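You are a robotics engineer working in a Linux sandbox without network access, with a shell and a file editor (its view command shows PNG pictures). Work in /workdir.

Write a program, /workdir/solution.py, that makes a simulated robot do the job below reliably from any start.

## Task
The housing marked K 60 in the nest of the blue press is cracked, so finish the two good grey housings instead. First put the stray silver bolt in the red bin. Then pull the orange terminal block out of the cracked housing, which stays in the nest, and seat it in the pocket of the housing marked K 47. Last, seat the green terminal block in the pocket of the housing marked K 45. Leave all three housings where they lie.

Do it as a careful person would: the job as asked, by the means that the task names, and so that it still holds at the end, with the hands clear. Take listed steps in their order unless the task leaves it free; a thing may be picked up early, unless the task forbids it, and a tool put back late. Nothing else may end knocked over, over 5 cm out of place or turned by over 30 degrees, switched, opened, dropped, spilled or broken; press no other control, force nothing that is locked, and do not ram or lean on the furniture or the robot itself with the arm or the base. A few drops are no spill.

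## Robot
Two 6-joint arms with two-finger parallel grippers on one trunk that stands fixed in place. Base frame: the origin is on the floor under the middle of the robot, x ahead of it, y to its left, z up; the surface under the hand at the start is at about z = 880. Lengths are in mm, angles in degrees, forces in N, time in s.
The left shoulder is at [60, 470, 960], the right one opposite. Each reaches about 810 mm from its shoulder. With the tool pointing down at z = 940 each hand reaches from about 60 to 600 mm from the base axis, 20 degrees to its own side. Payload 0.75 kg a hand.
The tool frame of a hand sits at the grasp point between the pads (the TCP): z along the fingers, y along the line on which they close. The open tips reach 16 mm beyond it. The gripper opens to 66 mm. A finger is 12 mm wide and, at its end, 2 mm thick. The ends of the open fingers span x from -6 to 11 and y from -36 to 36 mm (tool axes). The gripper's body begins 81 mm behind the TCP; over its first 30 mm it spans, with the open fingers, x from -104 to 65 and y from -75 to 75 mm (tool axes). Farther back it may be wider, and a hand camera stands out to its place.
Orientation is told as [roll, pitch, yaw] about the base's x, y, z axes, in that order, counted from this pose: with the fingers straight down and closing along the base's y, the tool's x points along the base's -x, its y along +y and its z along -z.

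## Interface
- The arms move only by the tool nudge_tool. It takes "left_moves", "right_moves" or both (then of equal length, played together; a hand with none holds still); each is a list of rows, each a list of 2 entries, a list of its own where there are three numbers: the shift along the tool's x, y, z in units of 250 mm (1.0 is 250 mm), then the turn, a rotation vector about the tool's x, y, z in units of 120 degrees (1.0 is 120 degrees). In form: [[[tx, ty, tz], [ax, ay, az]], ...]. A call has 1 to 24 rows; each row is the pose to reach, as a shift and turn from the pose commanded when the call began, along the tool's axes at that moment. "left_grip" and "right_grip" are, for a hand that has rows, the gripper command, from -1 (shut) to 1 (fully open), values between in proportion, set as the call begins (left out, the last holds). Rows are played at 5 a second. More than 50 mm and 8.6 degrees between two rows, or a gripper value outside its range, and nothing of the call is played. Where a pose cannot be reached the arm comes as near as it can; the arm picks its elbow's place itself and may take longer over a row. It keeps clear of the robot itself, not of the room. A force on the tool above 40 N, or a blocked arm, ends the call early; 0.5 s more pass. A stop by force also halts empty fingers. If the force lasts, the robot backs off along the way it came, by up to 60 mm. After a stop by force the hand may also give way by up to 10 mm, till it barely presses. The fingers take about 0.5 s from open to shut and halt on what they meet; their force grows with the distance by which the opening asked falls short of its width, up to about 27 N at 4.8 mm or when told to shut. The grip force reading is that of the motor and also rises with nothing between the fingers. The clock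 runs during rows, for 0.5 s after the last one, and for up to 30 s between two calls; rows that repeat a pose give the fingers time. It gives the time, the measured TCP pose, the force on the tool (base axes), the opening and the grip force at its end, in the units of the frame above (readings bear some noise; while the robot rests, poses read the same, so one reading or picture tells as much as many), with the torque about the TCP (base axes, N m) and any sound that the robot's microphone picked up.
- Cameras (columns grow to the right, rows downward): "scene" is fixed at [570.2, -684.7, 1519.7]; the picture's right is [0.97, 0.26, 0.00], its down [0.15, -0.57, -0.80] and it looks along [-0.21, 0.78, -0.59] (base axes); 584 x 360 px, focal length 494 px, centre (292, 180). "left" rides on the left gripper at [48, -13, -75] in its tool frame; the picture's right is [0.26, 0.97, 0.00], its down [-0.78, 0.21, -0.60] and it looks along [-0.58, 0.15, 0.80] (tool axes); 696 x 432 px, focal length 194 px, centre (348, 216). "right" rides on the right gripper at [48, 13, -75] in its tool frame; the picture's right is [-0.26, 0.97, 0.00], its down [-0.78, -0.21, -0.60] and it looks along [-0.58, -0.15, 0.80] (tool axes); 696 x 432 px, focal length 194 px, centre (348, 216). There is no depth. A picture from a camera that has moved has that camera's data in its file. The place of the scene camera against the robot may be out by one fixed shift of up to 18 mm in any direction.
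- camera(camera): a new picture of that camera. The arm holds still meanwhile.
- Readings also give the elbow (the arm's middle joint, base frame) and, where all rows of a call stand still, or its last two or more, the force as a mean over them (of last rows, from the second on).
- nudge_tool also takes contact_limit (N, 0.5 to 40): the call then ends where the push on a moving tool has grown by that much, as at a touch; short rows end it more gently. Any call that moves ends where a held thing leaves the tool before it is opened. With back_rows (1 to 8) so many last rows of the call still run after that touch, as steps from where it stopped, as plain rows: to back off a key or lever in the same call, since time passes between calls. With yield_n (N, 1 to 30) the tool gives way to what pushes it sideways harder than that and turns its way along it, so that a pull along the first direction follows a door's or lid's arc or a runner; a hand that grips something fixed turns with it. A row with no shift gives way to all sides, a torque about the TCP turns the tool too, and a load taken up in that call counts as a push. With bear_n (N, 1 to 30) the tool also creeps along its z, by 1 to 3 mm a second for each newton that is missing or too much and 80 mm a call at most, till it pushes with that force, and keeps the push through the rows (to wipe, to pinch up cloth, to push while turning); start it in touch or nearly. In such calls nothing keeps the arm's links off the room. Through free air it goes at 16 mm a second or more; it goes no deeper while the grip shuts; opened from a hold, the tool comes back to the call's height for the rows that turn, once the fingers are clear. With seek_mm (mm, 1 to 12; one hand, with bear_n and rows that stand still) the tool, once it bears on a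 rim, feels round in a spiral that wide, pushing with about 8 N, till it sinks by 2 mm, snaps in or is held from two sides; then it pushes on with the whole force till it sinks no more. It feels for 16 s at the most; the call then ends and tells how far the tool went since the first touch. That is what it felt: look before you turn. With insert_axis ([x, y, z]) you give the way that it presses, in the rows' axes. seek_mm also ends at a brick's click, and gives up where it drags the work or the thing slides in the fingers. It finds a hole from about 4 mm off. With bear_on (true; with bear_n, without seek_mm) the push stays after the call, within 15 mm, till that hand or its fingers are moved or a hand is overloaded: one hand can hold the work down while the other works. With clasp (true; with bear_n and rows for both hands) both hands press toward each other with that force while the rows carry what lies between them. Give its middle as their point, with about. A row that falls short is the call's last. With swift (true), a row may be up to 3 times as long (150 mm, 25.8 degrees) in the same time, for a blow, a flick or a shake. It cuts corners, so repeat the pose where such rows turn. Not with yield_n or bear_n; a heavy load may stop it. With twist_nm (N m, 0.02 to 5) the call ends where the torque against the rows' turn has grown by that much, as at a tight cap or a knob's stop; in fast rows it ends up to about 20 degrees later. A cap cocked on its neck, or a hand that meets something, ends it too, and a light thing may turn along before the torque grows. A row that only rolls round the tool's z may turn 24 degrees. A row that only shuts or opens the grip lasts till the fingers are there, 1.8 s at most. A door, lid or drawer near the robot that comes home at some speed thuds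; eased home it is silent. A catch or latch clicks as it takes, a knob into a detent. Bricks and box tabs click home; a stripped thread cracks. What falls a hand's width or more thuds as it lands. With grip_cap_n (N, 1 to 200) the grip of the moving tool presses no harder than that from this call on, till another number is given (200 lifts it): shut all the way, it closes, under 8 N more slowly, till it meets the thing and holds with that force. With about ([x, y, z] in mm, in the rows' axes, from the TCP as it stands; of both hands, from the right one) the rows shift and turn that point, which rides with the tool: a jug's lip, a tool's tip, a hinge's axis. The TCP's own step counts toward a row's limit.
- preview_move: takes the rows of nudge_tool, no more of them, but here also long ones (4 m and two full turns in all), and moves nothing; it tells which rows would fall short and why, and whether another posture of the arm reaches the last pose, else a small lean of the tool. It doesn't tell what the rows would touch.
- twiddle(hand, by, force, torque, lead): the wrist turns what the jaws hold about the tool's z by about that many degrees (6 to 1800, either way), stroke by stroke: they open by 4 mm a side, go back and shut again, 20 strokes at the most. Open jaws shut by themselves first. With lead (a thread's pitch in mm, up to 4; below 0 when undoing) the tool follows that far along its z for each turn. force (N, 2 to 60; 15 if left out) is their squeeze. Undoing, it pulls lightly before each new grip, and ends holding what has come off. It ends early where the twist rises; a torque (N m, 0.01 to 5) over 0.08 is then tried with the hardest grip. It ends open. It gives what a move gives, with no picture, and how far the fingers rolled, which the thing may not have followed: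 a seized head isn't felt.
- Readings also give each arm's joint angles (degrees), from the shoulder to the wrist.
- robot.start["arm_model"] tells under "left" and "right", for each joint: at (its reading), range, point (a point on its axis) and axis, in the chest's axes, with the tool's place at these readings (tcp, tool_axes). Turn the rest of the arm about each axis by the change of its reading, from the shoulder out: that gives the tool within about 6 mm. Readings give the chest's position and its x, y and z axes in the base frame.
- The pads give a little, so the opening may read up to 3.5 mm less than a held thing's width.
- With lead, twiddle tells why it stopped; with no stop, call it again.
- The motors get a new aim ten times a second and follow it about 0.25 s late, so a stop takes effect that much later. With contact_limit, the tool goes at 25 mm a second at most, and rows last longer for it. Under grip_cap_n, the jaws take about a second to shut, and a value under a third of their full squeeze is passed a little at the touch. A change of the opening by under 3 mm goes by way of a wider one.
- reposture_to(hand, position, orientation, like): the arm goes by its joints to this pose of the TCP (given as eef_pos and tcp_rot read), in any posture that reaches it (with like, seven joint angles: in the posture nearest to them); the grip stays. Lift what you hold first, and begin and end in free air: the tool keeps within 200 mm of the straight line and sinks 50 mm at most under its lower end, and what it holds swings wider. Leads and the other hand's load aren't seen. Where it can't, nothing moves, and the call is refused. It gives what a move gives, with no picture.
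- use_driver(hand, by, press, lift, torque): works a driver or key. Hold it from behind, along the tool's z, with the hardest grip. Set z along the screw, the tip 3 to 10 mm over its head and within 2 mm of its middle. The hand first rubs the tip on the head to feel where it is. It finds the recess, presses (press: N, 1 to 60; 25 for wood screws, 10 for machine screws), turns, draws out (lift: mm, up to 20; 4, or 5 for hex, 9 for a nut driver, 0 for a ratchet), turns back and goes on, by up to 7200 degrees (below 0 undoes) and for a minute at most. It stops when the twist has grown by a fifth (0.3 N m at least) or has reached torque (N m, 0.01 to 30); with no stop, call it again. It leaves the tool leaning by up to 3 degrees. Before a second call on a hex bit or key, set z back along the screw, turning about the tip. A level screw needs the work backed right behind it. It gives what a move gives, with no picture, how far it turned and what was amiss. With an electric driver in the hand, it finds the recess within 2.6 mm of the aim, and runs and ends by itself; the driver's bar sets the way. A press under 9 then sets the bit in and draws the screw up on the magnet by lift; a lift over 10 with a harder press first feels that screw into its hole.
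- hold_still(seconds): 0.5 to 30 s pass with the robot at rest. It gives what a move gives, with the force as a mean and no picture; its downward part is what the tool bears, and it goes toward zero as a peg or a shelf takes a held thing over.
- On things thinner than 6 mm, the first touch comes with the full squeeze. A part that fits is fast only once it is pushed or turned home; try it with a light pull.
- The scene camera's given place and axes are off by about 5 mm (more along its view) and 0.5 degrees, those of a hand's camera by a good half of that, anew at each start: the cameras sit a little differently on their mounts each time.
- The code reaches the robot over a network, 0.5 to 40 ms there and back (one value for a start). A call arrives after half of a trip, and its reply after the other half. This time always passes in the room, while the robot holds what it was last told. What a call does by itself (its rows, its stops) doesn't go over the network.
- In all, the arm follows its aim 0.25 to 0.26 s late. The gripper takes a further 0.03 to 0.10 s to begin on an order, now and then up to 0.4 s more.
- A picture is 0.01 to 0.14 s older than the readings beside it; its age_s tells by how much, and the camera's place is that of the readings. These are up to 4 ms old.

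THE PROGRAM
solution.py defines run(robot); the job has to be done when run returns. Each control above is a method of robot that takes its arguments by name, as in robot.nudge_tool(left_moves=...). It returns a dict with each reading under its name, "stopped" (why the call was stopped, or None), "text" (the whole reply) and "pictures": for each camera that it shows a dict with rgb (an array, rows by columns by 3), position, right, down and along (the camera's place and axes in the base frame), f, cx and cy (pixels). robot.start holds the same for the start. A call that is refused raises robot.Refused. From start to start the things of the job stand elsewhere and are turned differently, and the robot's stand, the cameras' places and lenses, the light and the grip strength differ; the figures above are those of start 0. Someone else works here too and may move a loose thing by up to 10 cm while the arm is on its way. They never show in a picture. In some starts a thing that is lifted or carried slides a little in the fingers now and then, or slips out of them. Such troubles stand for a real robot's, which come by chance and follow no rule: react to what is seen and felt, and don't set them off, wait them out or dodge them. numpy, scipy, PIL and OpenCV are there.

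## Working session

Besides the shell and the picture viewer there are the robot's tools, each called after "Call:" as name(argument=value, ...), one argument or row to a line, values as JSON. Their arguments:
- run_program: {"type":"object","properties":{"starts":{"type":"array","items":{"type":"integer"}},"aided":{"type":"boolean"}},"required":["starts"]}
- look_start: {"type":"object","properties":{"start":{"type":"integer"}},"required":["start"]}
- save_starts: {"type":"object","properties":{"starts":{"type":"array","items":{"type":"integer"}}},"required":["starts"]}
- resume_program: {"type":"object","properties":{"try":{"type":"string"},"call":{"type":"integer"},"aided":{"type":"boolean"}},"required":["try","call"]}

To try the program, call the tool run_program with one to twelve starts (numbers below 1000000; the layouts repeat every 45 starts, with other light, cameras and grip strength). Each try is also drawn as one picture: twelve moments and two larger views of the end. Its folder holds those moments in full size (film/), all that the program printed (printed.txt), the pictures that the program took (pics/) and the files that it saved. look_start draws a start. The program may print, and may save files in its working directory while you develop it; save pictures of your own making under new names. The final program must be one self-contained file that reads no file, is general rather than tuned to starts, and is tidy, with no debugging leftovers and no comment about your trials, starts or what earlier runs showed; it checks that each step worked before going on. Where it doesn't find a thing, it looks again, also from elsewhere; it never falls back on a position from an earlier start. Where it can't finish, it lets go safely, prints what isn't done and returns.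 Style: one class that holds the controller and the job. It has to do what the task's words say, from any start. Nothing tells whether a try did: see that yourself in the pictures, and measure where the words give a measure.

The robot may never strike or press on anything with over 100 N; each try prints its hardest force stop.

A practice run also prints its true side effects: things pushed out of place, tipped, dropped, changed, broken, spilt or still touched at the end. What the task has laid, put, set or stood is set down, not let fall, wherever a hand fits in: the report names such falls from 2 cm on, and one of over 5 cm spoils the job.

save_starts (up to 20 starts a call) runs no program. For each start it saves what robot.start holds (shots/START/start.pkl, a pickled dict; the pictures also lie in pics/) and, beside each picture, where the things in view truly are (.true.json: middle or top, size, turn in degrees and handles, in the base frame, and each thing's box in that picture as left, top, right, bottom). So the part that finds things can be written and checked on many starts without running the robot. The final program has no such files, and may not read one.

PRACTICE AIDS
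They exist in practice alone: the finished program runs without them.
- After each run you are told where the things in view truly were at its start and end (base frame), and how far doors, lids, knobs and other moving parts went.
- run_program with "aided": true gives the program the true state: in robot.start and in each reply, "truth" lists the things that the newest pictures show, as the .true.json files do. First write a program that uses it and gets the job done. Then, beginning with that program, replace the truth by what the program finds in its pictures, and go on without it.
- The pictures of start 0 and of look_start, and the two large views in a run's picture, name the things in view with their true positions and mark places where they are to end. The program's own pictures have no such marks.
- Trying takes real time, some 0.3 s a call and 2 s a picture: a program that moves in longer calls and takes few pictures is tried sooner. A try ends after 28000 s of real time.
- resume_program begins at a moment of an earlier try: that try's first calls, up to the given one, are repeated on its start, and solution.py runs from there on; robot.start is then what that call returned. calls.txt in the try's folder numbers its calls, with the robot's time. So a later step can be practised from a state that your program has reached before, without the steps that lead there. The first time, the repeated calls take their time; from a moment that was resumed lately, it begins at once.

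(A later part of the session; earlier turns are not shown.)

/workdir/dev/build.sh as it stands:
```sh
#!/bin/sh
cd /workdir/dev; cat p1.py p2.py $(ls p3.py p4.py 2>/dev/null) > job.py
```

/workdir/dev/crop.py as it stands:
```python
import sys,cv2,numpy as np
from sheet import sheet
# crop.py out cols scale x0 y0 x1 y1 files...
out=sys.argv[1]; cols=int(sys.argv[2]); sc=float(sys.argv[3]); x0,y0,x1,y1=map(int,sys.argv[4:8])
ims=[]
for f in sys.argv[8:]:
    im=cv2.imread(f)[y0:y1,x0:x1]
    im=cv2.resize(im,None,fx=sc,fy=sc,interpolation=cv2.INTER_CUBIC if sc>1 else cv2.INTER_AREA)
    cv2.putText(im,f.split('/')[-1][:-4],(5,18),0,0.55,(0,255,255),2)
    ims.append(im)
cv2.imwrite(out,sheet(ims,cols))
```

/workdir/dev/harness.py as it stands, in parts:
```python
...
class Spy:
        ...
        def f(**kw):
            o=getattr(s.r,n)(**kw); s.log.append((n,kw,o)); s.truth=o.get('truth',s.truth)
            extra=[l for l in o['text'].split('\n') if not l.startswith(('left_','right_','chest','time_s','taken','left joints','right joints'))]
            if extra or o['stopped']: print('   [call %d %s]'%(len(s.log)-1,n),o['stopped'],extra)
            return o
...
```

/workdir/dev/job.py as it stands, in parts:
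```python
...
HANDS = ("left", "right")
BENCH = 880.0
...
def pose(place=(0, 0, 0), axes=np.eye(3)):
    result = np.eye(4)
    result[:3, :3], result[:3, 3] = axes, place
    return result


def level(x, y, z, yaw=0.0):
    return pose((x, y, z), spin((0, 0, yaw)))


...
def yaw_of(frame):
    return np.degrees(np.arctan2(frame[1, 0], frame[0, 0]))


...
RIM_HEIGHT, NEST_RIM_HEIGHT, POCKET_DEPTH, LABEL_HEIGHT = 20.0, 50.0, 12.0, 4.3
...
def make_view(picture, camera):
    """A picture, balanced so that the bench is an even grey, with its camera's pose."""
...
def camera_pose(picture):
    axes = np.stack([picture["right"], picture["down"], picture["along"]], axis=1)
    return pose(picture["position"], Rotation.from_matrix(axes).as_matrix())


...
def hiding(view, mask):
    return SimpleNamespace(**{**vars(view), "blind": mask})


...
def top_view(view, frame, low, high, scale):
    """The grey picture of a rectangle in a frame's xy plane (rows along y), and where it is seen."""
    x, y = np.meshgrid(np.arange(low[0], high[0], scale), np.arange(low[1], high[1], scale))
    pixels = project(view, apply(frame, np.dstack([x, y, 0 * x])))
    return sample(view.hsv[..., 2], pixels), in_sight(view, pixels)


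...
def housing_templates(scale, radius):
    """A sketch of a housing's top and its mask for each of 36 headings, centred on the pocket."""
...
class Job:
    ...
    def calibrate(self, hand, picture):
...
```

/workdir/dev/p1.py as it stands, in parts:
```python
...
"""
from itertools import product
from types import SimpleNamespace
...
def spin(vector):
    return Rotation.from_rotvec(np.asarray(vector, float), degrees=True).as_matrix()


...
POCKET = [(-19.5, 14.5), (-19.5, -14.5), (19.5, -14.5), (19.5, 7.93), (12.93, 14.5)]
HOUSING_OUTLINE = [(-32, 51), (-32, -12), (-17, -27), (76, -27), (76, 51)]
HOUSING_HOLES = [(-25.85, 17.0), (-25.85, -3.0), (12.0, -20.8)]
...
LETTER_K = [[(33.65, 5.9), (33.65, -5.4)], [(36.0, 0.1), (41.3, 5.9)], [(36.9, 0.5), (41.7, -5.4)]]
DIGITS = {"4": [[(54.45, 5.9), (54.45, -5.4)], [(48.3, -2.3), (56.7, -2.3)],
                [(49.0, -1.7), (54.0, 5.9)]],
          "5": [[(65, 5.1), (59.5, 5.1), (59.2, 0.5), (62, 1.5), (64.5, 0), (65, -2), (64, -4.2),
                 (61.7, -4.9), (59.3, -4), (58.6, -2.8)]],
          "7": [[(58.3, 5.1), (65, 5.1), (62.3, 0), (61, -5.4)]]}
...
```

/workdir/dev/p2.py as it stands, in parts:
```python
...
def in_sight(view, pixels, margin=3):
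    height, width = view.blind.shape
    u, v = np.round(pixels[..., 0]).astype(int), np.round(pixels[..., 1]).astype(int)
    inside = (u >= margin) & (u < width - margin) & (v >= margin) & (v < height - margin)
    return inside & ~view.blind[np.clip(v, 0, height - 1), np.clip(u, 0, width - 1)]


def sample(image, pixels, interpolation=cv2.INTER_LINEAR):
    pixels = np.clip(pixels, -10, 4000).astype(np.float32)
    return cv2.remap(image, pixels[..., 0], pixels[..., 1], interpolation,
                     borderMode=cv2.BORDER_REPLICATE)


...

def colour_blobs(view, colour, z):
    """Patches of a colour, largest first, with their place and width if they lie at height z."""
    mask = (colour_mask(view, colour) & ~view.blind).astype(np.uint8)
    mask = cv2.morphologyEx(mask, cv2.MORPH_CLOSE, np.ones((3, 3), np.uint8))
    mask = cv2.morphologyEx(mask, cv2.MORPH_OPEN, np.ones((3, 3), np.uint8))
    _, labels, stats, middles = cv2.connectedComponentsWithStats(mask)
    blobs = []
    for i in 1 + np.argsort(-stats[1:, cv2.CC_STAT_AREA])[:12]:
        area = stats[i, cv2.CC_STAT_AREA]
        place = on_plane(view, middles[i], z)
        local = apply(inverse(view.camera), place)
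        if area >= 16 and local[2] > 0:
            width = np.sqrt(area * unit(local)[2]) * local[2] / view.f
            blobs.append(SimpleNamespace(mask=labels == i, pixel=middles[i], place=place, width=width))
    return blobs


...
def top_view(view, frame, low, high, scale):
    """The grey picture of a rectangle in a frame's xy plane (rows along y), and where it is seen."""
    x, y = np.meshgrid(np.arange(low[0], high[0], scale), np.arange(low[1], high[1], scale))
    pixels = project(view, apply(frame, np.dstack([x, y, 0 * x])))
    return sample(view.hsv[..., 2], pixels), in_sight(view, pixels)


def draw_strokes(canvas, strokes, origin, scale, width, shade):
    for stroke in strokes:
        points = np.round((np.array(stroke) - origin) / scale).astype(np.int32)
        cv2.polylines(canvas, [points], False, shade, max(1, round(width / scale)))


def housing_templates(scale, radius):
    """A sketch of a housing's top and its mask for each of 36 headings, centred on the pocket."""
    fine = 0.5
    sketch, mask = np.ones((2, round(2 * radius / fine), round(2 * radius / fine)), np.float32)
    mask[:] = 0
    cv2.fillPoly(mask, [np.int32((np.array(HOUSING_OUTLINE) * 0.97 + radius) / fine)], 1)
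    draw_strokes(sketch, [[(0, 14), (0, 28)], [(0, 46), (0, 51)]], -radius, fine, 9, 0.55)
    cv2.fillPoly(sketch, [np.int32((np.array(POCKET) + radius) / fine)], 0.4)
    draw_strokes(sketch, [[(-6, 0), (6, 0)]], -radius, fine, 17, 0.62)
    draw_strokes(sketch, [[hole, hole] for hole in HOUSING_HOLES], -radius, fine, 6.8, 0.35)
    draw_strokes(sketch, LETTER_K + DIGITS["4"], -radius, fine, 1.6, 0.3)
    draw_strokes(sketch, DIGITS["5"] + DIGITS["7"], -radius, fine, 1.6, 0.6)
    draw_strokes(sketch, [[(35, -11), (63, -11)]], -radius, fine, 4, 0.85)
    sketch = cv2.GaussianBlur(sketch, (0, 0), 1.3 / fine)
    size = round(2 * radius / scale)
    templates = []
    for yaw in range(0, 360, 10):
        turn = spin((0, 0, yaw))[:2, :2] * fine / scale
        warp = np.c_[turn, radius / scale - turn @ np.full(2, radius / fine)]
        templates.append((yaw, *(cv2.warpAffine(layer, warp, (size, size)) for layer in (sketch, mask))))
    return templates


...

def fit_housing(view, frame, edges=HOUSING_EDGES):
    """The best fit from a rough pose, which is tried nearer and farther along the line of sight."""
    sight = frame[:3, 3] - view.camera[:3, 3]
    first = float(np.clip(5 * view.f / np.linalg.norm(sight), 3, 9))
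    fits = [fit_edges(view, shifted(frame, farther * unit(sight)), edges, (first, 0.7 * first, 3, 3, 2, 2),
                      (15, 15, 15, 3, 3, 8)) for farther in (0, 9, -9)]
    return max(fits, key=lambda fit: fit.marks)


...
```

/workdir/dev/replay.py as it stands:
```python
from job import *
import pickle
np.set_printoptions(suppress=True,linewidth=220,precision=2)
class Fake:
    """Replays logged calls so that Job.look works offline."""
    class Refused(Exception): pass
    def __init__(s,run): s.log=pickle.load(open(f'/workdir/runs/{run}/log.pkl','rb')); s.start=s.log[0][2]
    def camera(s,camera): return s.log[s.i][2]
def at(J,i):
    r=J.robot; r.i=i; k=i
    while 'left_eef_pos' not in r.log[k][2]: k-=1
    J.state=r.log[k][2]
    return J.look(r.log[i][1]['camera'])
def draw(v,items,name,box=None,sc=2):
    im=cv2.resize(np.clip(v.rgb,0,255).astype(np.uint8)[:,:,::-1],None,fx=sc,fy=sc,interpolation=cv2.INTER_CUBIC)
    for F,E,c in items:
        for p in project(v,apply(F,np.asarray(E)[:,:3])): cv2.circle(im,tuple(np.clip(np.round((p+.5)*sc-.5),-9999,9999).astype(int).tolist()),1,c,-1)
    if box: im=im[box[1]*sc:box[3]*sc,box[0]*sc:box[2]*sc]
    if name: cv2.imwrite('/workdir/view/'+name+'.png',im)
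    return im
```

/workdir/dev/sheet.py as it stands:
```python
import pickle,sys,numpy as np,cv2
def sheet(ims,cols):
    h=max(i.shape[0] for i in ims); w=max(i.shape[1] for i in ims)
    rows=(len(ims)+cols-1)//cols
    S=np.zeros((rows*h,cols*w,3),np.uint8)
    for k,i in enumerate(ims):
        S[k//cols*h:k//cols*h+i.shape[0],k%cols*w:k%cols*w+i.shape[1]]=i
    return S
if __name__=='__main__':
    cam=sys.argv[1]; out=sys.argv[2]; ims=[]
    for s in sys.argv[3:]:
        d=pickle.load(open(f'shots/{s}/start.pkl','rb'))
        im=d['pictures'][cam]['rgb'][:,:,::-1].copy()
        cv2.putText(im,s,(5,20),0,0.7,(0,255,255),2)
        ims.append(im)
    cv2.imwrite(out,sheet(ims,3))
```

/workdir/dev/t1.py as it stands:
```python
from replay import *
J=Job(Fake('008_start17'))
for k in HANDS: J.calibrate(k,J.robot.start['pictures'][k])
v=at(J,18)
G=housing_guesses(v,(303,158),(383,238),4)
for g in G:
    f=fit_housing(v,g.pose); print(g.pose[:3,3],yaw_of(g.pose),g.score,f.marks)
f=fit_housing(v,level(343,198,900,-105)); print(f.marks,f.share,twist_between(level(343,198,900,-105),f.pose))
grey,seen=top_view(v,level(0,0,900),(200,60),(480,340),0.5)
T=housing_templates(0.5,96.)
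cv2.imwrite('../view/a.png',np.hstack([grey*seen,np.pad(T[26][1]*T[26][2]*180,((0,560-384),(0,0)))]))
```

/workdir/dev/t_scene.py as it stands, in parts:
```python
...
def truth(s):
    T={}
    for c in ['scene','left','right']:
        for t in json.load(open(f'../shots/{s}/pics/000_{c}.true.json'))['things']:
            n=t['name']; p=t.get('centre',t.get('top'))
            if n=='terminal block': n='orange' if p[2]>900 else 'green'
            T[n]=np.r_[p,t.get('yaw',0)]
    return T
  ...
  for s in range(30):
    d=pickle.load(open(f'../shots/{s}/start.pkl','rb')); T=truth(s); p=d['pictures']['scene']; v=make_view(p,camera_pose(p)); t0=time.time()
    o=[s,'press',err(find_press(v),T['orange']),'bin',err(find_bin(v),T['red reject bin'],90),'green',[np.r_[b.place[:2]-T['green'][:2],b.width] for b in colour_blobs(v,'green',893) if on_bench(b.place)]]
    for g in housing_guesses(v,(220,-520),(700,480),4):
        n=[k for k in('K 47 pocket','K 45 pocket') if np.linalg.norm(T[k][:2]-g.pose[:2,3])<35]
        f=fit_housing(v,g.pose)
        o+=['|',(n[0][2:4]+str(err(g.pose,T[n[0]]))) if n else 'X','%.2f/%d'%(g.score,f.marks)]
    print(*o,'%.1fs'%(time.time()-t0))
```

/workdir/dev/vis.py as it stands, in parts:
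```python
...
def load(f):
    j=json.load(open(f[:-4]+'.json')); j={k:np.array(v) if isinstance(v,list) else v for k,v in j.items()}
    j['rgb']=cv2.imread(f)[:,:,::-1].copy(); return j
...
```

View /workdir/view/a.png

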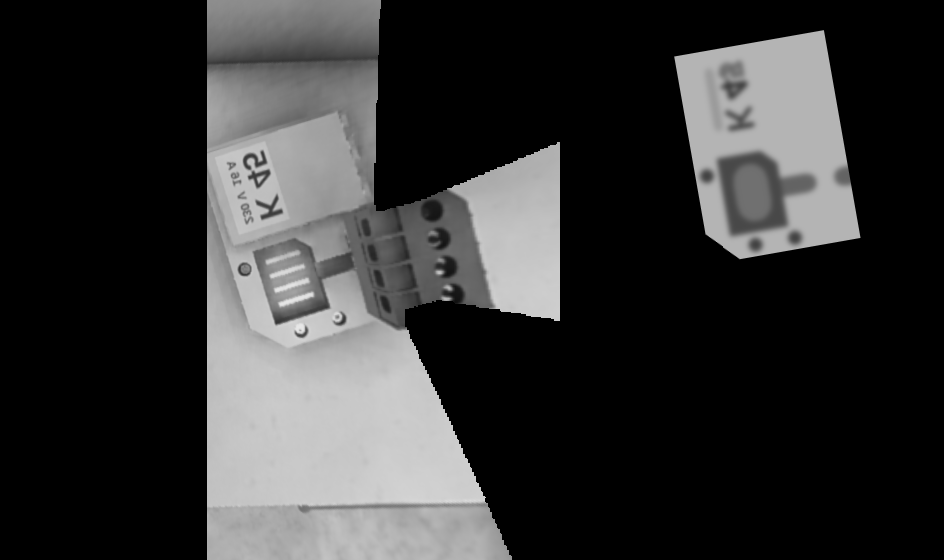

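```bash
cd /workdir/dev; python - <<'E'
s=open('p2.py').read()
s=s.replace("return sample(view.hsv[..., 2], pixels), in_sight(view, pixels)","return sample(view.rgb, pixels).min(axis=2), in_sight(view, pixels)")
s=s.replace("-radius, fine, 17, 0.62)","-radius, fine, 17, 0.52)")
open('p2.py','w').write(s)
E
sh build.sh; python t1.py; python t_scene.py | cut -d'|' -f2-
```

```text
[351. 196. 900.] 29.999999999999996 0.557171 -30.037442741394038
[373. 206. 900.] 40.0 0.39951184 -25.430497798919678
[383. 228. 900.] 29.999999999999996 0.3711053 -25.17702365875244
[371. 182. 900.] 40.0 0.36773092 -28.335043411254887
99.39390327453614 0.827922077922078 [ 2.5   1.7  -0.67  0.76 -0.95 -2.52]
 45[  0. -18.   3.] 0.67/97 | X 0.66/-14 | 47[ -2. -17.   0.] 0.65/113 | X 0.65/-8 1.0s
 45[4. 0. 0.] 0.74/104 | 47[6. 5. 0.] 0.69/96 | X 0.67/-2 | X 0.59/-25 1.0s
 X 0.70/-4 | 45[ -9. -11.  -1.] 0.70/90 | X 0.64/-5 | 47[-8. -3.  0.] 0.63/81 1.0s
 47[-4.  5.  0.] 0.74/88 | 45[-2.  4. -1.] 0.73/103 | X 0.70/-5 | X 0.66/-29 1.0s
 45[-10.   7.  -7.] 0.69/107 | 47[-10.   5.   0.] 0.68/87 | X 0.65/0 | X 0.63/-15 0.9s
 45[-2. -6.  4.] 0.67/98 | X 0.63/0 | X 0.61/-17 | X 0.61/-8 0.9s
 X 0.71/-14 | 47[  2. -15.   0.] 0.69/104 | 45[  1. -16.   5.] 0.63/90 | X 0.60/-42 1.0s
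 X 0.67/-12 | 47[-2. -5.  0.] 0.66/108 | 45[ 1. -9.  5.] 0.66/65 | X 0.60/-36 0.9s
 45[15. -3. -5.] 0.67/111 | X 0.62/-19 | X 0.61/-25 | X 0.60/-21 0.9s
 47[6. 7. 0.] 0.72/87 | X 0.72/6 | 45[5. 4. 0.] 0.71/104 | X 0.65/-26 1.0s
 45[  4. -11.   2.] 0.71/64 | 47[ 0. -5.  0.] 0.69/92 | X 0.65/-12 | X 0.63/-29 1.0s
 X 0.71/-17 | 47[2. 1. 0.] 0.69/82 | 45[-3. -1.  4.] 0.65/76 | X 0.63/-23 0.9s
 45[-15.   7.  -1.] 0.72/95 | X 0.60/-32 | X 0.59/-35 | X 0.59/-28 1.0s
 45[ 14. -16.  -1.] 0.70/102 | X 0.63/0 | X 0.62/-13 | 47[ 16. -15.   0.] 0.62/88 1.0s
 45[ -2. -17.   8.] 0.69/82 | X 0.66/-14 | X 0.63/-11 | X 0.62/-35 0.9s
 45[10.  1.  0.] 0.72/106 | 47[14.  3.  0.] 0.67/83 | X 0.62/0 | X 0.59/-22 0.9s
 45[  5. -12.   1.] 0.74/101 | 47[ 4. -7.  0.] 0.64/99 | X 0.60/-44 | X 0.58/0 0.9s
 47[18.  9.  0.] 0.66/84 | X 0.60/-35 | X 0.59/-26 | X 0.58/-12 0.8s
 45[2. 9. 5.] 0.71/83 | X 0.61/-25 | X 0.59/-8 | X 0.57/-25 0.9s
 45[-4. 11. -1.] 0.73/123 | 47[-4. 21.  0.] 0.69/86 | X 0.59/-24 | X 0.59/-18 0.9s
 45[18. -1. -2.] 0.76/81 | 47[18.  3.  0.] 0.67/85 | X 0.66/-39 | X 0.62/-8 0.9s
 45[ 12. -13.  -1.] 0.67/66 | 47[12. -9.  0.] 0.67/68 | X 0.60/-44 | X 0.59/-3 0.9s
 47[  2. -15.   0.] 0.69/98 | 45[  8. -25.  -1.] 0.65/83 | X 0.64/-10 | X 0.59/-42 0.9s
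 X 0.72/-16 | X 0.65/-9 | 45[ -1. -22.   2.] 0.65/85 | X 0.63/-10 0.9s
 45[ 11. -17.  -3.] 0.68/94 | X 0.67/0 | 47[ 8. -9.  0.] 0.67/102 | X 0.63/-8 0.8s
 47[10. -9.  0.] 0.63/88 | 45[ 16. -18. 144.] 0.60/-4 | X 0.56/-41 | X 0.55/-23 0.9s
 45[8. 8. 5.] 0.67/71 | 47[ 4. 11.  0.] 0.64/89 | X 0.60/-45 | X 0.59/-26 0.9s
 X 0.67/-6 | 45[  4. -34.   0.] 0.66/97 | X 0.63/-15 | X 0.63/-6 0.9s
 45[ 8. -4. -1.] 0.76/101 | X 0.66/-7 | 47[10. -1.  0.] 0.64/77 | X 0.61/-21 1.0s
 45[-7.  2. -0.] 0.72/102 | X 0.68/-5 | 47[-6.  7.  0.] 0.67/96 | X 0.61/-4 1.0s[ WARN:0@1.007] global loadsave.cpp:1063 imwrite_ Unsupported depth image for selected encoder is fallbacked to CV_8U.
```

```bash
cd /workdir/dev; cat >> t1.py <<'E'
coloured = cv2.morphologyEx(np.uint8(v.hsv[..., 1] > 0.24), cv2.MORPH_OPEN, np.ones((9, 9), np.uint8))
im=v.rgb[:,:,::-1].copy(); im[coloured>0]=(255,0,255); im[v.blind]=(255,255,0)
cv2.imwrite('../view/a.png',cv2.resize(im[:260,200:500],None,fx=3,fy=3))
E
python t1.py >/dev/null 2>&1
```

```text
(no output)
```

View /workdir/view/a.png

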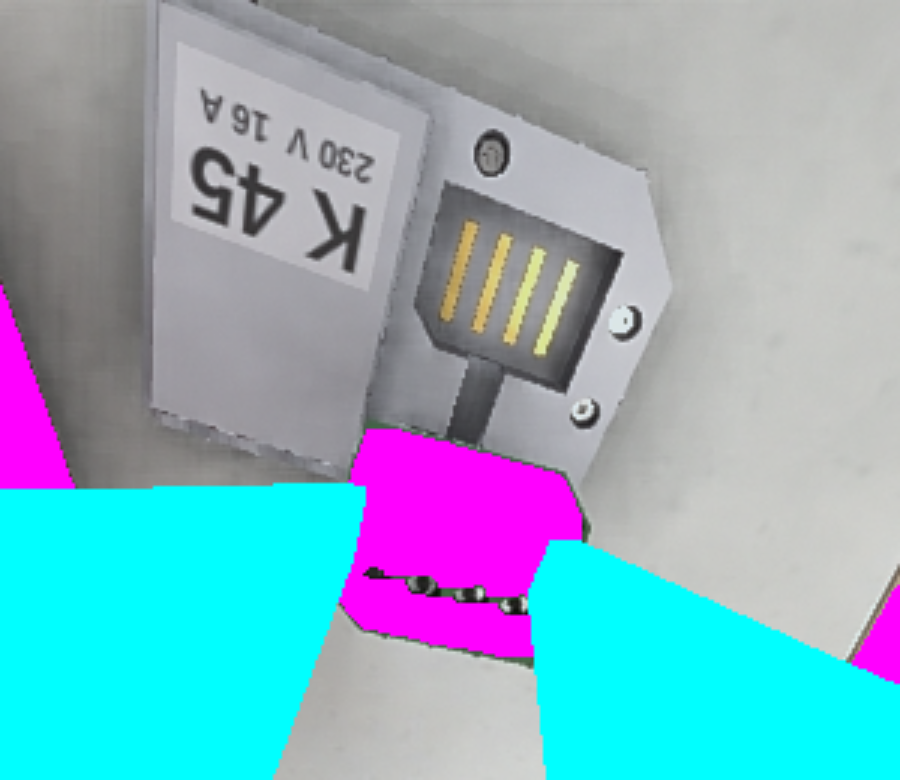

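```bash
cd /workdir/dev; cat > t2.py <<'E'
from replay import *
from t_scene import truth
import job,sys,time
def guesses(view, low, high, count, hp=10., soft=12., blur=1.3, step=10):
    scale, radius = 2.0, 96.0
    coloured = cv2.morphologyEx(np.uint8(view.hsv[..., 1] > 0.24), cv2.MORPH_OPEN, np.ones((9, 9), np.uint8))
    view = hiding(view, view.blind | (cv2.dilate(coloured, np.ones((5, 5), np.uint8)) > 0))
    grey, seen = top_view(view, level(0, 0, BENCH + RIM_HEIGHT), np.subtract(low, radius), np.add(high, radius), scale / 2)
    grey, seen = (cv2.resize(layer.astype(np.float32), None, fx=0.5, fy=0.5, interpolation=cv2.INTER_AREA) for layer in (grey, seen))
    seen=np.float32(seen>0.99)
    def slopes(im,mask,soft):
        g=np.dstack([cv2.Sobel(im,cv2.CV_32F,1,0),cv2.Sobel(im,cv2.CV_32F,0,1)])/8
        return g/(np.linalg.norm(g,axis=2,keepdims=True)+soft)*cv2.erode(mask,np.ones((3,3),np.uint8))[...,None]
    G=slopes(cv2.GaussianBlur(grey,(0,0),0.6),seen,soft); E=(G*G).sum(2)
    def total(image, kernel): return cv2.matchTemplate(image, kernel, cv2.TM_CCORR)
    scores,yaws=[],[]
    for yaw, sketch, mask in TT:
        S=slopes(cv2.GaussianBlur(sketch*160,(0,0),0.6),mask,soft); SE=(S*S).sum(2)
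        scores.append(total(G,S)/np.sqrt((total(E,mask)+hp)*np.maximum(total(seen,SE),0.7*SE.sum()))); yaws.append(yaw)
    best, heading = np.max(scores, axis=0), np.argmax(scores, axis=0)
    out = []
    while len(out) < count and best.max() > 0.1:
        row, column = np.unravel_index(best.argmax(), best.shape)
        out.append(SimpleNamespace(pose=level(low[0] + column * scale, low[1] + row * scale, BENCH + RIM_HEIGHT, yaws[heading[row, column]]), score=best.max()))
        cv2.circle(best, (int(column), int(row)), round(12 / scale), 0, -1)
    return out
TT=housing_templates(2.0,96.)
J=Job(Fake('008_start17'))
for k in HANDS: J.calibrate(k,J.robot.start['pictures'][k])
for soft in (5,12):
  for i in (3,18,20):
    v=at(J,i); print([(g.pose[:2,3].round().tolist(),round(yaw_of(g.pose)),round(float(g.score),2)) for g in guesses(v,(220,-520),(700,480),3,soft=soft)])
  for s in range(30):
    d=pickle.load(open(f'../shots/{s}/start.pkl','rb')); T=truth(s); o=[s]
    for c in ('scene',):
        p=d['pictures'][c]; v=make_view(p,camera_pose(p)); t0=time.time()
        for g in guesses(v,(220,-520),(700,480),5,soft=soft):
            n=[k for k in('K 47 pocket','K 45 pocket') if np.linalg.norm(T[k][:2]-g.pose[:2,3])<40 and abs((yaw_of(g.pose)-T[k][3]+180)%360-180)<15]
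            o+=[(n[0][2:4] if n else 'X ')+':%.2f'%g.score]
    print(*o,'%.1f'%(time.time()-t0),end=' | ' if s%3<2 else '\n')
E
python t2.py
```

```text
[([344.0, 206.0], -110, 0.42), ([538.0, 254.0], -70, 0.35), ([252.0, 194.0], 90, 0.34)]
[([346.0, 200.0], -110, 0.5), ([366.0, 180.0], -40, 0.35), ([350.0, 100.0], -110, 0.33)]
[([344.0, 196.0], -110, 0.49), ([266.0, 332.0], -80, 0.33), ([366.0, 210.0], 90, 0.31)]
0 47:0.48 45:0.43 X :0.39 X :0.37 X :0.35 0.8 | 1 45:0.57 47:0.45 X :0.40 X :0.35 X :0.35 0.8 | 2 47:0.54 45:0.43 X :0.42 X :0.40 X :0.38 0.8
3 45:0.56 47:0.55 X :0.43 X :0.41 X :0.41 0.8 | 4 45:0.46 47:0.41 X :0.37 X :0.37 X :0.36 0.8 | 5 45:0.45 X :0.35 X :0.34 X :0.33 X :0.33 0.8
6 47:0.59 X :0.40 X :0.35 X :0.35 X :0.35 0.8 | 7 47:0.53 X :0.41 X :0.40 X :0.38 X :0.38 0.7 | 8 45:0.44 47:0.39 X :0.37 X :0.35 X :0.35 0.7
9 45:0.56 47:0.52 X :0.43 X :0.34 X :0.34 0.8 | 10 47:0.57 45:0.53 X :0.49 X :0.39 X :0.39 0.7 | 11 47:0.53 X :0.40 45:0.39 X :0.37 X :0.37 0.7
12 45:0.58 47:0.47 X :0.34 X :0.34 X :0.34 0.8 | 13 45:0.52 X :0.38 X :0.35 X :0.35 X :0.35 0.8 | 14 47:0.46 X :0.41 X :0.39 X :0.39 X :0.38 0.9
15 45:0.56 X :0.40 47:0.38 X :0.37 X :0.36 0.9 | 16 47:0.49 45:0.45 X :0.35 X :0.35 X :0.34 0.8 | 17 47:0.43 X :0.37 X :0.35 X :0.35 45:0.35 0.8
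18 45:0.49 X :0.37 X :0.37 X :0.36 X :0.35 0.9 | 19 45:0.57 47:0.44 X :0.35 X :0.35 X :0.34 0.8 | 20 45:0.59 47:0.53 X :0.40 X :0.38 X :0.38 0.7
21 47:0.51 45:0.37 X :0.35 X :0.34 X :0.34 0.7 | 22 47:0.51 X :0.38 X :0.37 X :0.36 X :0.35 0.7 | 23 47:0.50 45:0.41 X :0.40 X :0.36 X :0.35 0.7
24 47:0.53 X :0.46 45:0.42 X :0.38 X :0.37 0.7 | 25 45:0.54 47:0.52 X :0.36 X :0.35 X :0.35 0.7 | 26 47:0.50 45:0.42 X :0.39 X :0.39 X :0.36 0.7
27 47:0.51 45:0.42 X :0.37 X :0.37 X :0.35 0.7 | 28 45:0.59 47:0.44 X :0.38 X :0.38 X :0.37 0.7 | 29 45:0.57 47:0.50 X :0.37 X :0.37 X :0.35 0.8
[([344.0, 206.0], -110, 0.47), ([538.0, 254.0], -70, 0.36), ([374.0, 250.0], 70, 0.33)]
[([346.0, 200.0], -110, 0.55), ([366.0, 180.0], -40, 0.34), ([350.0, 100.0], -110, 0.32)]
[([344.0, 196.0], -110, 0.52), ([266.0, 332.0], -80, 0.33), ([228.0, 94.0], -80, 0.32)]
0 47:0.53 45:0.49 X :0.37 X :0.37 X :0.36 0.7 | 1 45:0.63 47:0.51 X :0.44 X :0.36 X :0.35 0.7 | 2 47:0.58 45:0.47 X :0.46 X :0.38 X :0.37 0.7
3 45:0.62 47:0.61 X :0.45 X :0.43 X :0.40 0.6 | 4 45:0.50 47:0.47 X :0.38 X :0.37 X :0.36 0.7 | 5 45:0.50 X :0.35 X :0.35 X :0.34 X :0.34 0.6
6 47:0.63 X :0.38 45:0.38 X :0.36 X :0.35 0.7 | 7 47:0.58 X :0.42 X :0.40 45:0.40 X :0.39 0.7 | 8 45:0.49 47:0.43 X :0.37 X :0.36 X :0.36 0.7
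9 45:0.63 47:0.58 X :0.45 X :0.35 X :0.35 0.7 | 10 47:0.61 45:0.59 X :0.51 X :0.38 X :0.38 0.8 | 11 47:0.57 45:0.44 X :0.38 X :0.36 X :0.35 0.8
12 45:0.63 47:0.50 X :0.35 X :0.34 X :0.34 0.8 | 13 45:0.57 47:0.38 X :0.38 X :0.37 X :0.36 0.8 | 14 47:0.50 X :0.40 X :0.40 45:0.39 X :0.38 0.7
15 45:0.62 47:0.44 X :0.39 X :0.37 X :0.35 0.7 | 16 47:0.53 45:0.51 X :0.35 X :0.34 X :0.34 0.8 | 17 47:0.49 45:0.39 X :0.35 X :0.35 X :0.34 0.7
18 45:0.54 X :0.37 X :0.35 X :0.35 X :0.35 0.8 | 19 45:0.63 47:0.50 X :0.36 X :0.35 X :0.32 0.8 | 20 45:0.64 47:0.57 X :0.42 X :0.37 X :0.37 0.8
21 47:0.55 45:0.42 X :0.34 X :0.34 X :0.33 0.8 | 22 47:0.56 X :0.39 45:0.39 X :0.37 X :0.34 0.8 | 23 47:0.54 45:0.46 X :0.40 X :0.38 X :0.37 0.8
24 47:0.58 45:0.48 X :0.47 X :0.38 X :0.38 0.8 | 25 45:0.59 47:0.56 X :0.34 X :0.34 X :0.34 0.8 | 26 47:0.54 45:0.47 X :0.38 X :0.38 X :0.37 0.8
27 47:0.56 45:0.47 X :0.37 X :0.37 X :0.35 0.8 | 28 45:0.65 47:0.48 X :0.41 X :0.38 X :0.36 0.8 | 29 45:0.62 47:0.57 X :0.39 X :0.38 X :0.35 0.7
```

```bash
cd /workdir/dev; python - <<'E'
s=open('p2.py').read()
a=s.index('def housing_templates'); b=s.index('def fit_housing')
new='''def slopes(grey, valid):
    """The picture's gradients, with strong ones capped so that shapes count, not contrast."""
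    grey = cv2.GaussianBlur(grey, (0, 0), 0.6)
    slope = np.dstack([cv2.Sobel(grey, cv2.CV_32F, 1, 0), cv2.Sobel(grey, cv2.CV_32F, 0, 1)]) / 8
    weight = cv2.erode(valid, np.ones((3, 3), np.uint8)) / (np.linalg.norm(slope, axis=2) + 20)
    return slope * weight[..., None]


@lru_cache
def housing_templates(scale, radius):
    """The slopes in a sketch of a housing's top, centred on the pocket, at each of 48 headings."""
    fine = 0.5
    sketch, mask = np.zeros((2, round(2 * radius / fine), round(2 * radius / fine)), np.float32)
    sketch[:] = 160
    cv2.fillPoly(mask, [np.int32((np.array(HOUSING_OUTLINE) * 0.97 + radius) / fine)], 1)
    draw_strokes(sketch, [[(0, 14), (0, 28)], [(0, 46), (0, 51)]], -radius, fine, 9, 88)
    cv2.fillPoly(sketch, [np.int32((np.array(POCKET) + radius) / fine)], 64)
    draw_strokes(sketch, [[(-6, 0), (6, 0)]], -radius, fine, 17, 83)
    draw_strokes(sketch, [[hole, hole] for hole in HOUSING_HOLES], -radius, fine, 6.8, 70)
    draw_strokes(sketch, LETTER_K + DIGITS["4"], -radius, fine, 1.6, 48)
    draw_strokes(sketch, DIGITS["5"] + DIGITS["7"], -radius, fine, 1.6, 96)
    draw_strokes(sketch, [[(35, -11), (63, -11)]], -radius, fine, 4, 136)
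    sketch = cv2.GaussianBlur(sketch, (0, 0), 1.3 / fine)
    size = round(2 * radius / scale)
    templates = []
    for yaw in np.arange(0, 360, 7.5):
        turn = spin((0, 0, yaw))[:2, :2] * fine / scale
        warp = np.c_[turn, radius / scale - turn @ np.full(2, radius / fine)]
        turned, inside = (cv2.warpAffine(layer, warp, (size, size)) for layer in (sketch, mask))
        templates.append((yaw, slopes(turned, inside), inside))
    return templates


def housing_guesses(view, low, high, count):
    """The likeliest poses of housings whose pockets lie in a rectangle of the bench."""
    scale, radius = 2.0, 96.0
    grey, seen = top_view(hiding(view, view.blind | coloured(view)), level(0, 0, BENCH + RIM_HEIGHT),
                          np.subtract(low, radius), np.add(high, radius), scale / 2)
    grey, seen = (cv2.resize(np.float32(layer), None, fx=0.5, fy=0.5, interpolation=cv2.INTER_AREA)
                  for layer in (grey, seen))
    seen = np.float32(seen > 0.99)
    slope = slopes(grey, seen)
    energy = np.sum(slope ** 2, axis=2)

    def total(image, kernel):
        return cv2.matchTemplate(image, kernel, cv2.TM_CCORR)

    templates = housing_templates(scale, radius)
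    scores = []
    for _, sketch, inside in templates:
        weight = np.sum(sketch ** 2, axis=2)
        spread = (total(energy, inside) + 6) * np.maximum(total(seen, weight), 0.7 * weight.sum())
        scores.append(total(slope, sketch) / np.sqrt(spread))
    best, heading = np.max(scores, axis=0), np.argmax(scores, axis=0)
    guesses = []
    while len(guesses) < count and best.max() > 0.28:
        row, column = np.unravel_index(best.argmax(), best.shape)
        guesses.append(level(low[0] + column * scale, low[1] + row * scale, BENCH + RIM_HEIGHT,
                             templates[heading[row, column]][0]))
        cv2.circle(best, (int(column), int(row)), round(12 / scale), 0, -1)
    return guesses


'''
s=s[:a]+new+s[b:]
s=s.replace('''def colour_blobs(''','''def coloured(view):
    """The pixels of all larger things that are not grey."""
    mask = cv2.morphologyEx(np.uint8(view.hsv[..., 1] > 0.24), cv2.MORPH_OPEN, np.ones((9, 9), np.uint8))
    return cv2.dilate(mask, np.ones((5, 5), np.uint8)) > 0


def colour_blobs(''')
open('p2.py','w').write(s)
s=open('p1.py').read().replace("from itertools","from functools import lru_cache\nfrom itertools"); open('p1.py','w').write(s)
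s=open('t_scene.py').read().replace("g.pose","g").replace("'%.2f/%d'%(g.score,f.marks)","'%d'%f.marks"); open('t_scene.py','w').write(s)
s=open('../solution.py').read().replace("g.pose","g"); open('../solution.py','w').write(s)
E
sh build.sh; python t_scene.py | cut -d'|' -f2-
```

```text
 47[ -2. -17.   0.] 113 | 45[  0. -18.   3.] 97 | X -30 | X 5 1.2s
 45[ 4.  0. -2.] 108 | 47[6. 5. 0.] 96 | X -13 | X -5 1.1s
 47[-8. -3.  0.] 81 | 45[ -9. -11.  -4.] 87 | X -23 | X -18 1.1s
 47[-4.  5.  0.] 88 | 45[-2.  4.  4.] 108 | X -5 | X -26 1.0s
 45[-10.   7.  -4.] 108 | 47[-10.   5.   0.] 87 | X -13 | X -4 1.1s
 45[ 0. -8.  1.] 103 | X -7 | X 1 | 47[ 2. -7.  0.] 83 1.0s
 47[  2. -15.   0.] 104 | 45[  1. -16.   5.] 90 | X -13 | X -10 1.0s
 47[-2. -5.  0.] 108 | X -8 | 45[-1. -9.  0.] 64 | X -38 1.1s
 45[15. -3. -5.] 111 | 47[16.  1.  0.] 57 | X 34 | X 11 1.1s
 45[5. 4. 0.] 104 | 47[6. 7. 0.] 87 | X 11 | X -17 1.1s
 47[ 0. -5.  0.] 92 | 45[  4. -11.   4.] 66 | X 3 | X -30 1.1s
 47[0. 1. 0.] 82 | 45[-3. -3. -4.] 77 | X -11 | X -23 1.2s
 45[-15.   7.   2.] 89 | 47[-12.   3.   0.] 73 | X -22 | X -20 1.2s
 45[ 14. -14.   1.] 101 | 47[ 16. -15.   0.] 88 | X 0 | X -6 1.1s
 47[ 0. -9.  0.] 108 | 45[ -2. -19.   0.] 83 | X -14 | X -14 1.1s
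 45[10.  3. -2.] 101 | 47[14.  3.  0.] 83 | X -15 | X -9 1.1s
 47[ 4. -7.  0.] 99 | 45[  5. -12.   1.] 101 | X -23 | X -33 1.1s
 45[15.  2.  0.] 91 | 47[18.  9.  0.] 84 | X -9 | X -24 1.1s
 45[2. 9. 2.] 87 | X -13 | X -25 | X -2 1.3s
 45[-4. 11.  2.] 116 | 47[-4. 21.  0.] 86 | X -10 | X -17 1.3s
 45[18. -3.  0.] 82 | 47[18.  1.  0.] 83 | X 17 | X 9 1.4s
 47[12. -9.  0.] 68 | 45[ 12. -13.   4.] 68 | X -17 | X -30 1.2s
 47[  2. -15.   0.] 98 | X -24 | 45[  8. -25.  -4.] 80 | X -22 1.3s
 47[  0. -11.   0.] 71 | 45[ -1. -22.  -0.] 81 | X -14 | X -9 1.3s
 47[ 8. -9.  0.] 102 | 45[ 11. -19.   2.] 93 | X 19 | X -16 1.2s
 45[ 14. -20.   4.] 62 | 47[10. -9.  0.] 88 | X -15 | X -7 1.3s
 47[ 4. 11.  0.] 89 | 45[ 8.  8. -0.] 70 | X -27 | X -8 1.2s
 47[  6. -21.   0.] 100 | 45[  4. -34.   0.] 97 | X -4 | X -10 1.3s
 45[ 8. -4.  1.] 103 | 47[10. -1.  0.] 77 | X -18 | X -12 1.4s
 47[-6.  7.  0.] 96 | 45[-7.  0.  2.] 101 | X -6 | X -21 1.2s
```

Call:
run_program(
  starts=[17],
  aided=true,
)

```text
start 17: the program ran to its end; ended at 33 s after 43 calls; force stops 0; side effects: none; picture: runs/009_start17/film.png
truly, at the start (base frame, mm): bolt middle [424.0, -160.0, 899.0], turned -118.0 degrees; red reject bin middle [387.0, -17.0, 920.0], turned -89.0 degrees; terminal block middle [658.0, -28.0, 931.0], turned -90.0 degrees; K 47 pocket top [418.0, -209.0, 888.0], turned -90.0 degrees; terminal block middle [527.0, 257.0, 893.0], turned 5.0 degrees; K 45 pocket top [343.0, 198.0, 888.0], turned -105.0 degrees; switch housing middle [349.0, 174.0, 892.0], turned -105.0 degrees; switch housing middle [430.0, -231.0, 892.0], turned -90.0 degrees; press lever middle [679.0, -32.0, 1196.0], turned to -0.0 degrees (shut 0.0, open 70.0); press ram middle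 [684.0, -77.0, 1074.0], slid to -0.0 (shut -1.0, open 52.0)
truly, at the end (base frame, mm): bolt middle [424.0, -160.0, 899.0], turned -118.0 degrees; red reject bin middle [387.0, -17.0, 920.0], turned -89.0 degrees; terminal block middle [658.0, -28.0, 931.0], turned -90.0 degrees; K 47 pocket top [418.0, -209.0, 888.0], turned -90.0 degrees; terminal block middle [343.0, 193.0, 901.0], turned -105.0 degrees; K 45 pocket top [342.0, 192.0, 888.0], turned -105.0 degrees; switch housing middle [348.0, 168.0, 892.0], turned -105.0 degrees; switch housing middle [430.0, -231.0, 892.0], turned -90.0 degrees; batch card middle [720.0, 190.0, 880.0], turned -86.0 degrees; cracked housing middle [670.0, -50.0, 922.0], turned -90.0 degrees; press lever middle [679.0, -32.0, 1196.0], turned to -0.0 degrees (shut 0.0, open 70.0); press ram middle [684.0, -77.0, 1074.0], slid to -0.0 (shut -1.0, open 52.0)
truly, parts that move: press lever turns from 0 (shut) to 70 (open) degrees: -0 at the start, -0 to -0 on the way, -0 at the end; press ram slides from -1 (shut) to 52 (open) mm: -0 at the start, -0 to -0 on the way, -0 at the end
```

```bash
cd /workdir; cut -c1-200 runs/009_start17/printed.txt | sed -n '15,90p'; cd dev; P=../runs/009_start17/pics; python crop.py ../view/a.png 3 2 200 20 500 260 $(ls $P/*_left.png | tail -9)
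```

```text
opening 35.8 32.6 [array([658., -28., 931., -90.,   0.]), array([527., 257., 893.,   5.,   0.])]
  mv err [-0.1  -0.4  -2.6  -0.01  0.2   0.3 ] dq [ 0.   -1.76 -8.52] lag [-0.01  2.65  0.79 -0.06 -0.17 -0.51] F [-1.5, 0.2, -8.5]
 held [ 0.7  -0.05 -0.81  0.07  0.04 -0.49] 0.79 0.94 [0.05 0.06 0.13 0.2  0.28 0.2 ]
  mv err [ 0.29 -0.26  2.1  -0.39 -0.31  0.2 ] dq [-16.55 -18.16  28.63] lag [ 0.2   2.26  0.17  0.01 -0.03 -0.34] F [15.2, -11.9, 1.9]
 held [ 0.71 -0.1  -0.94  0.39  0.09 -0.28] 0.75 0.94 [0.08 0.06 0.14 0.36 0.22 0.23]
 housing [ 2.82  2.09 -0.97  0.84 -1.12 -2.55] 0.87 243 96 [0.03 0.03 0.11 0.18 0.24 0.04]
 REL [ 0.61 33.49 53.52 -0.55 -1.78  3.03] call 18
  mv err [-0.48 -0.68  1.48 -0.32  0.03  0.13] dq [-0.65  1.33  1.69] lag [ 0.18  0.16  0.09 -0.37  0.22 -0.25] F [2.5, -1.3, 6.7]
 held [ 0.63 -0.05 -0.83  0.09  0.01 -0.42] 0.86 0.95 [0.07 0.05 0.13 0.3  0.21 0.21]
 housing [-0.5  -0.27  0.41 -0.08  0.12 -0.01] 0.88 235 94 [0.03 0.03 0.09 0.15 0.2  0.04]
 REL [-0.04 35.71 36.08  0.24  0.09  0.28] call 20
  mv err [ 0.08  0.1   1.96 -0.24 -0.39  0.08] dq [-2.03 -5.32  8.95] lag [ 0.15  1.96  0.27  0.2  -0.    0.05] F [13.3, -11.1, 1.1]
 held [ 0.65 -0.05 -0.88  0.01 -0.07 -0.48] 0.79 0.95 [0.07 0.05 0.13 0.33 0.22 0.23]
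 housing [-0.3  -1.23  0.31 -0.15  0.07 -0.13] 0.87 134 61 [0.05 0.05 0.18 0.23 0.24 0.08]
 REL [-1.27  0.08 31.65  0.54  0.13  0.28] call 22
  mv err [ 0.54 -0.68  2.2  -0.27 -0.27 -0.13] dq [0.05 0.99 0.58] lag [-0.09 -0.01  0.03  0.1   0.17 -0.09] F [1.4, -1.9, 7.2]
 held [ 0.64 -0.05 -0.88  0.04 -0.1  -0.39] 0.84 0.95 [0.08 0.05 0.13 0.33 0.23 0.22]
 housing [ 0.18 -0.09  0.23 -0.03 -0.1   0.07] 0.83 126 55 [0.05 0.05 0.19 0.23 0.27 0.07]
 REL [ 0.47  0.71 23.95  0.27 -0.19 -0.28] call 24
  mv err [ 0.54 -0.37 -0.63 -0.04 -0.17  0.02] dq [0.01 0.54 0.66] lag [-0.03  0.12  0.16  0.03 -0.05  0.12] F [-1.2, 1.3, 2.5]
 held [ 0.66 -0.07 -0.9   0.15 -0.06 -0.36] 0.79 0.96 [0.08 0.05 0.14 0.3  0.24 0.22]
 housing [-0.23 -0.25 -0.45 -0.04  0.17 -0.13] 0.79 120 56 [0.06 0.06 0.2  0.23 0.22 0.07]
 REL [-0.08  0.75 16.81  0.28 -0.01  0.12] call 26
  mv err [ 0.54 -0.14  1.54 -0.1  -0.26  0.11] dq [0.01 0.   0.38] lag [-0.02  1.1  -0.2   0.22  0.56 -0.37] F [5.9, -5.1, 4.1]
 held [ 0.63 -0.03 -0.89  0.   -0.17 -0.36] 0.82 0.96 [0.08 0.05 0.14 0.32 0.24 0.22]
 housing [ 0.03  0.01  0.    0.08 -0.01  0.03] 0.83 125 55 [0.05 0.05 0.18 0.22 0.21 0.07]
 REL [-0.09  0.65 16.51  0.4   0.06  0.08] call 28
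  mv err [ 1.11 -0.2   1.24 -0.45 -0.28  0.07] dq [0.08 0.   0.31] lag [ 0.04  1.09 -0.22 -0.04  0.32 -0.07] F [5.3, -6.0, 3.5]
 held [ 0.68 -0.07 -0.93  0.15 -0.01 -0.38] 0.80 0.96 [0.09 0.06 0.14 0.35 0.25 0.23]
 housing [0.06 0.13 0.16 0.01 0.12 0.01] 0.86 130 59 [0.05 0.05 0.17 0.21 0.21 0.07]
 REL [ 0.14  1.14 16.09  0.36 -0.46  0.09] call 30
  mv err [-0.24 -0.74 -1.18  0.11 -0.1   0.09] dq [-0.19  0.3   0.  ] lag [-0.01  0.25  0.34  0.07 -0.17 -0.13] F [-4.5, 5.7, 0.5]
 held [ 0.64 -0.03 -0.91 -0.08 -0.16 -0.48] 0.74 0.97 [0.08 0.05 0.14 0.32 0.25 0.23]
 housing [-0.3  -0.2   0.4   0.31  0.01 -0.  ] 0.80 99 39 [0.06 0.05 0.22 0.25 0.21 0.07]
 REL [ 0.37  0.24 12.4   0.31  0.07  0.21] call 32
  mv err [ 0.38  0.24  0.71 -0.22  0.06  0.2 ] dq [0.15 0.34 0.22] lag [ 0.01  0.1  -0.05 -0.12  0.19 -0.15] F [1.2, -2.3, 6.8]
 held [ 0.89 -0.13 -1.01  0.49  0.86 -0.14] 0.68 0.96 [0.11 0.06 0.15 0.36 0.36 0.26]
 housing [ 0.06 -0.06 -0.35 -0.27 -0.12 -0.01] 0.82 101 37 [0.05 0.05 0.19 0.23 0.21 0.07]
 REL [-0.19  0.01 10.16 -1.2  -0.58 -0.14] call 34
  mv err [-0.14 -0.35  0.59  0.05  0.09 -0.12] dq [-0.58  0.    1.28] lag [ 0.08  1.08 -0.13 -0.13  0.3   0.3 ] F [5.9, -6.1, 3.9]
 held [ 0.31 -0.11 -0.78  0.44 -1.54 -0.36] 0.79 0.93 [0.08 0.07 0.14 0.44 0.22 0.28]
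 housing [-0.22 -0.04  0.36  0.15 -0.12 -0.05] 0.81 95 37 [0.06 0.05 0.18 0.23 0.2  0.07]
 REL [ 0.22  0.74  4.01  2.23 -0.12  0.16] call 36
  mv err [ 0.74 -0.55  0.74 -0.49 -0.19  0.12] dq [ 0.48  1.51 -1.34] lag [ 0.02 -0.06  0.8  -0.14 -0.41 -0.1 ] F [-11.9, 9.6, -1.6]
 held [ 0.57 -0.15 -0.91  0.65 -0.51 -0.15] 0.67 0.91 [0.11 0.07 0.14 0.43 0.38 0.29]
 housing [ 0.36  0.14 -0.25 -0.28  0.06  0.04] 0.79 90 33 [0.05 0.05 0.16 0.23 0.21 0.07]
 REL [ 0.7   0.42  1.11 -0.72 -0.33 -0.13] call 38
[array([658., -28., 931., -90.,   0.]), array([ 344.,  197.,  902., -105.,    1.])] [ 344.  198.  888. -105.    0.]
  mv err [ 0.44 -1.02  4.86 -0.4  -0.16 -0.22] dq [-0.26  0.    1.06] lag [ 0.13  0.55 -0.38 -0.3   0.52  0.54] F [7.9, -6.8, 12.8]
 held [ 0.52 -0.1  -0.82  0.35 -0.48 -0.36] 0.68 0.91 [0.12 0.07 0.14 0.41 0.39 0.29]
 housing [ 0.22 -0.17  0.02  0.09  0.02  0.03] 0.77 88 32 [0.05 0.05 0.14 0.2  0.2  0.07]
 REL [ 0.71  0.66  0.73  0.29 -0.12 -0.03] call 40
[array([658., -28., 931., -90.,   0.]), array([ 344.,  197.,  901., -105.,    0.])] [ 344.  198.  888. -105.    0.]
  mv err [-0.4  -0.7  -1.3  -0.25 -0.13  0.1 ] dq [ 0.   -3.14 -5.71] lag [-0.05  2.01  1.07 -0.01 -0.55 -0.35] F [0.4, 0.3, -9.3]
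                                                                                                                                                                                                        
```

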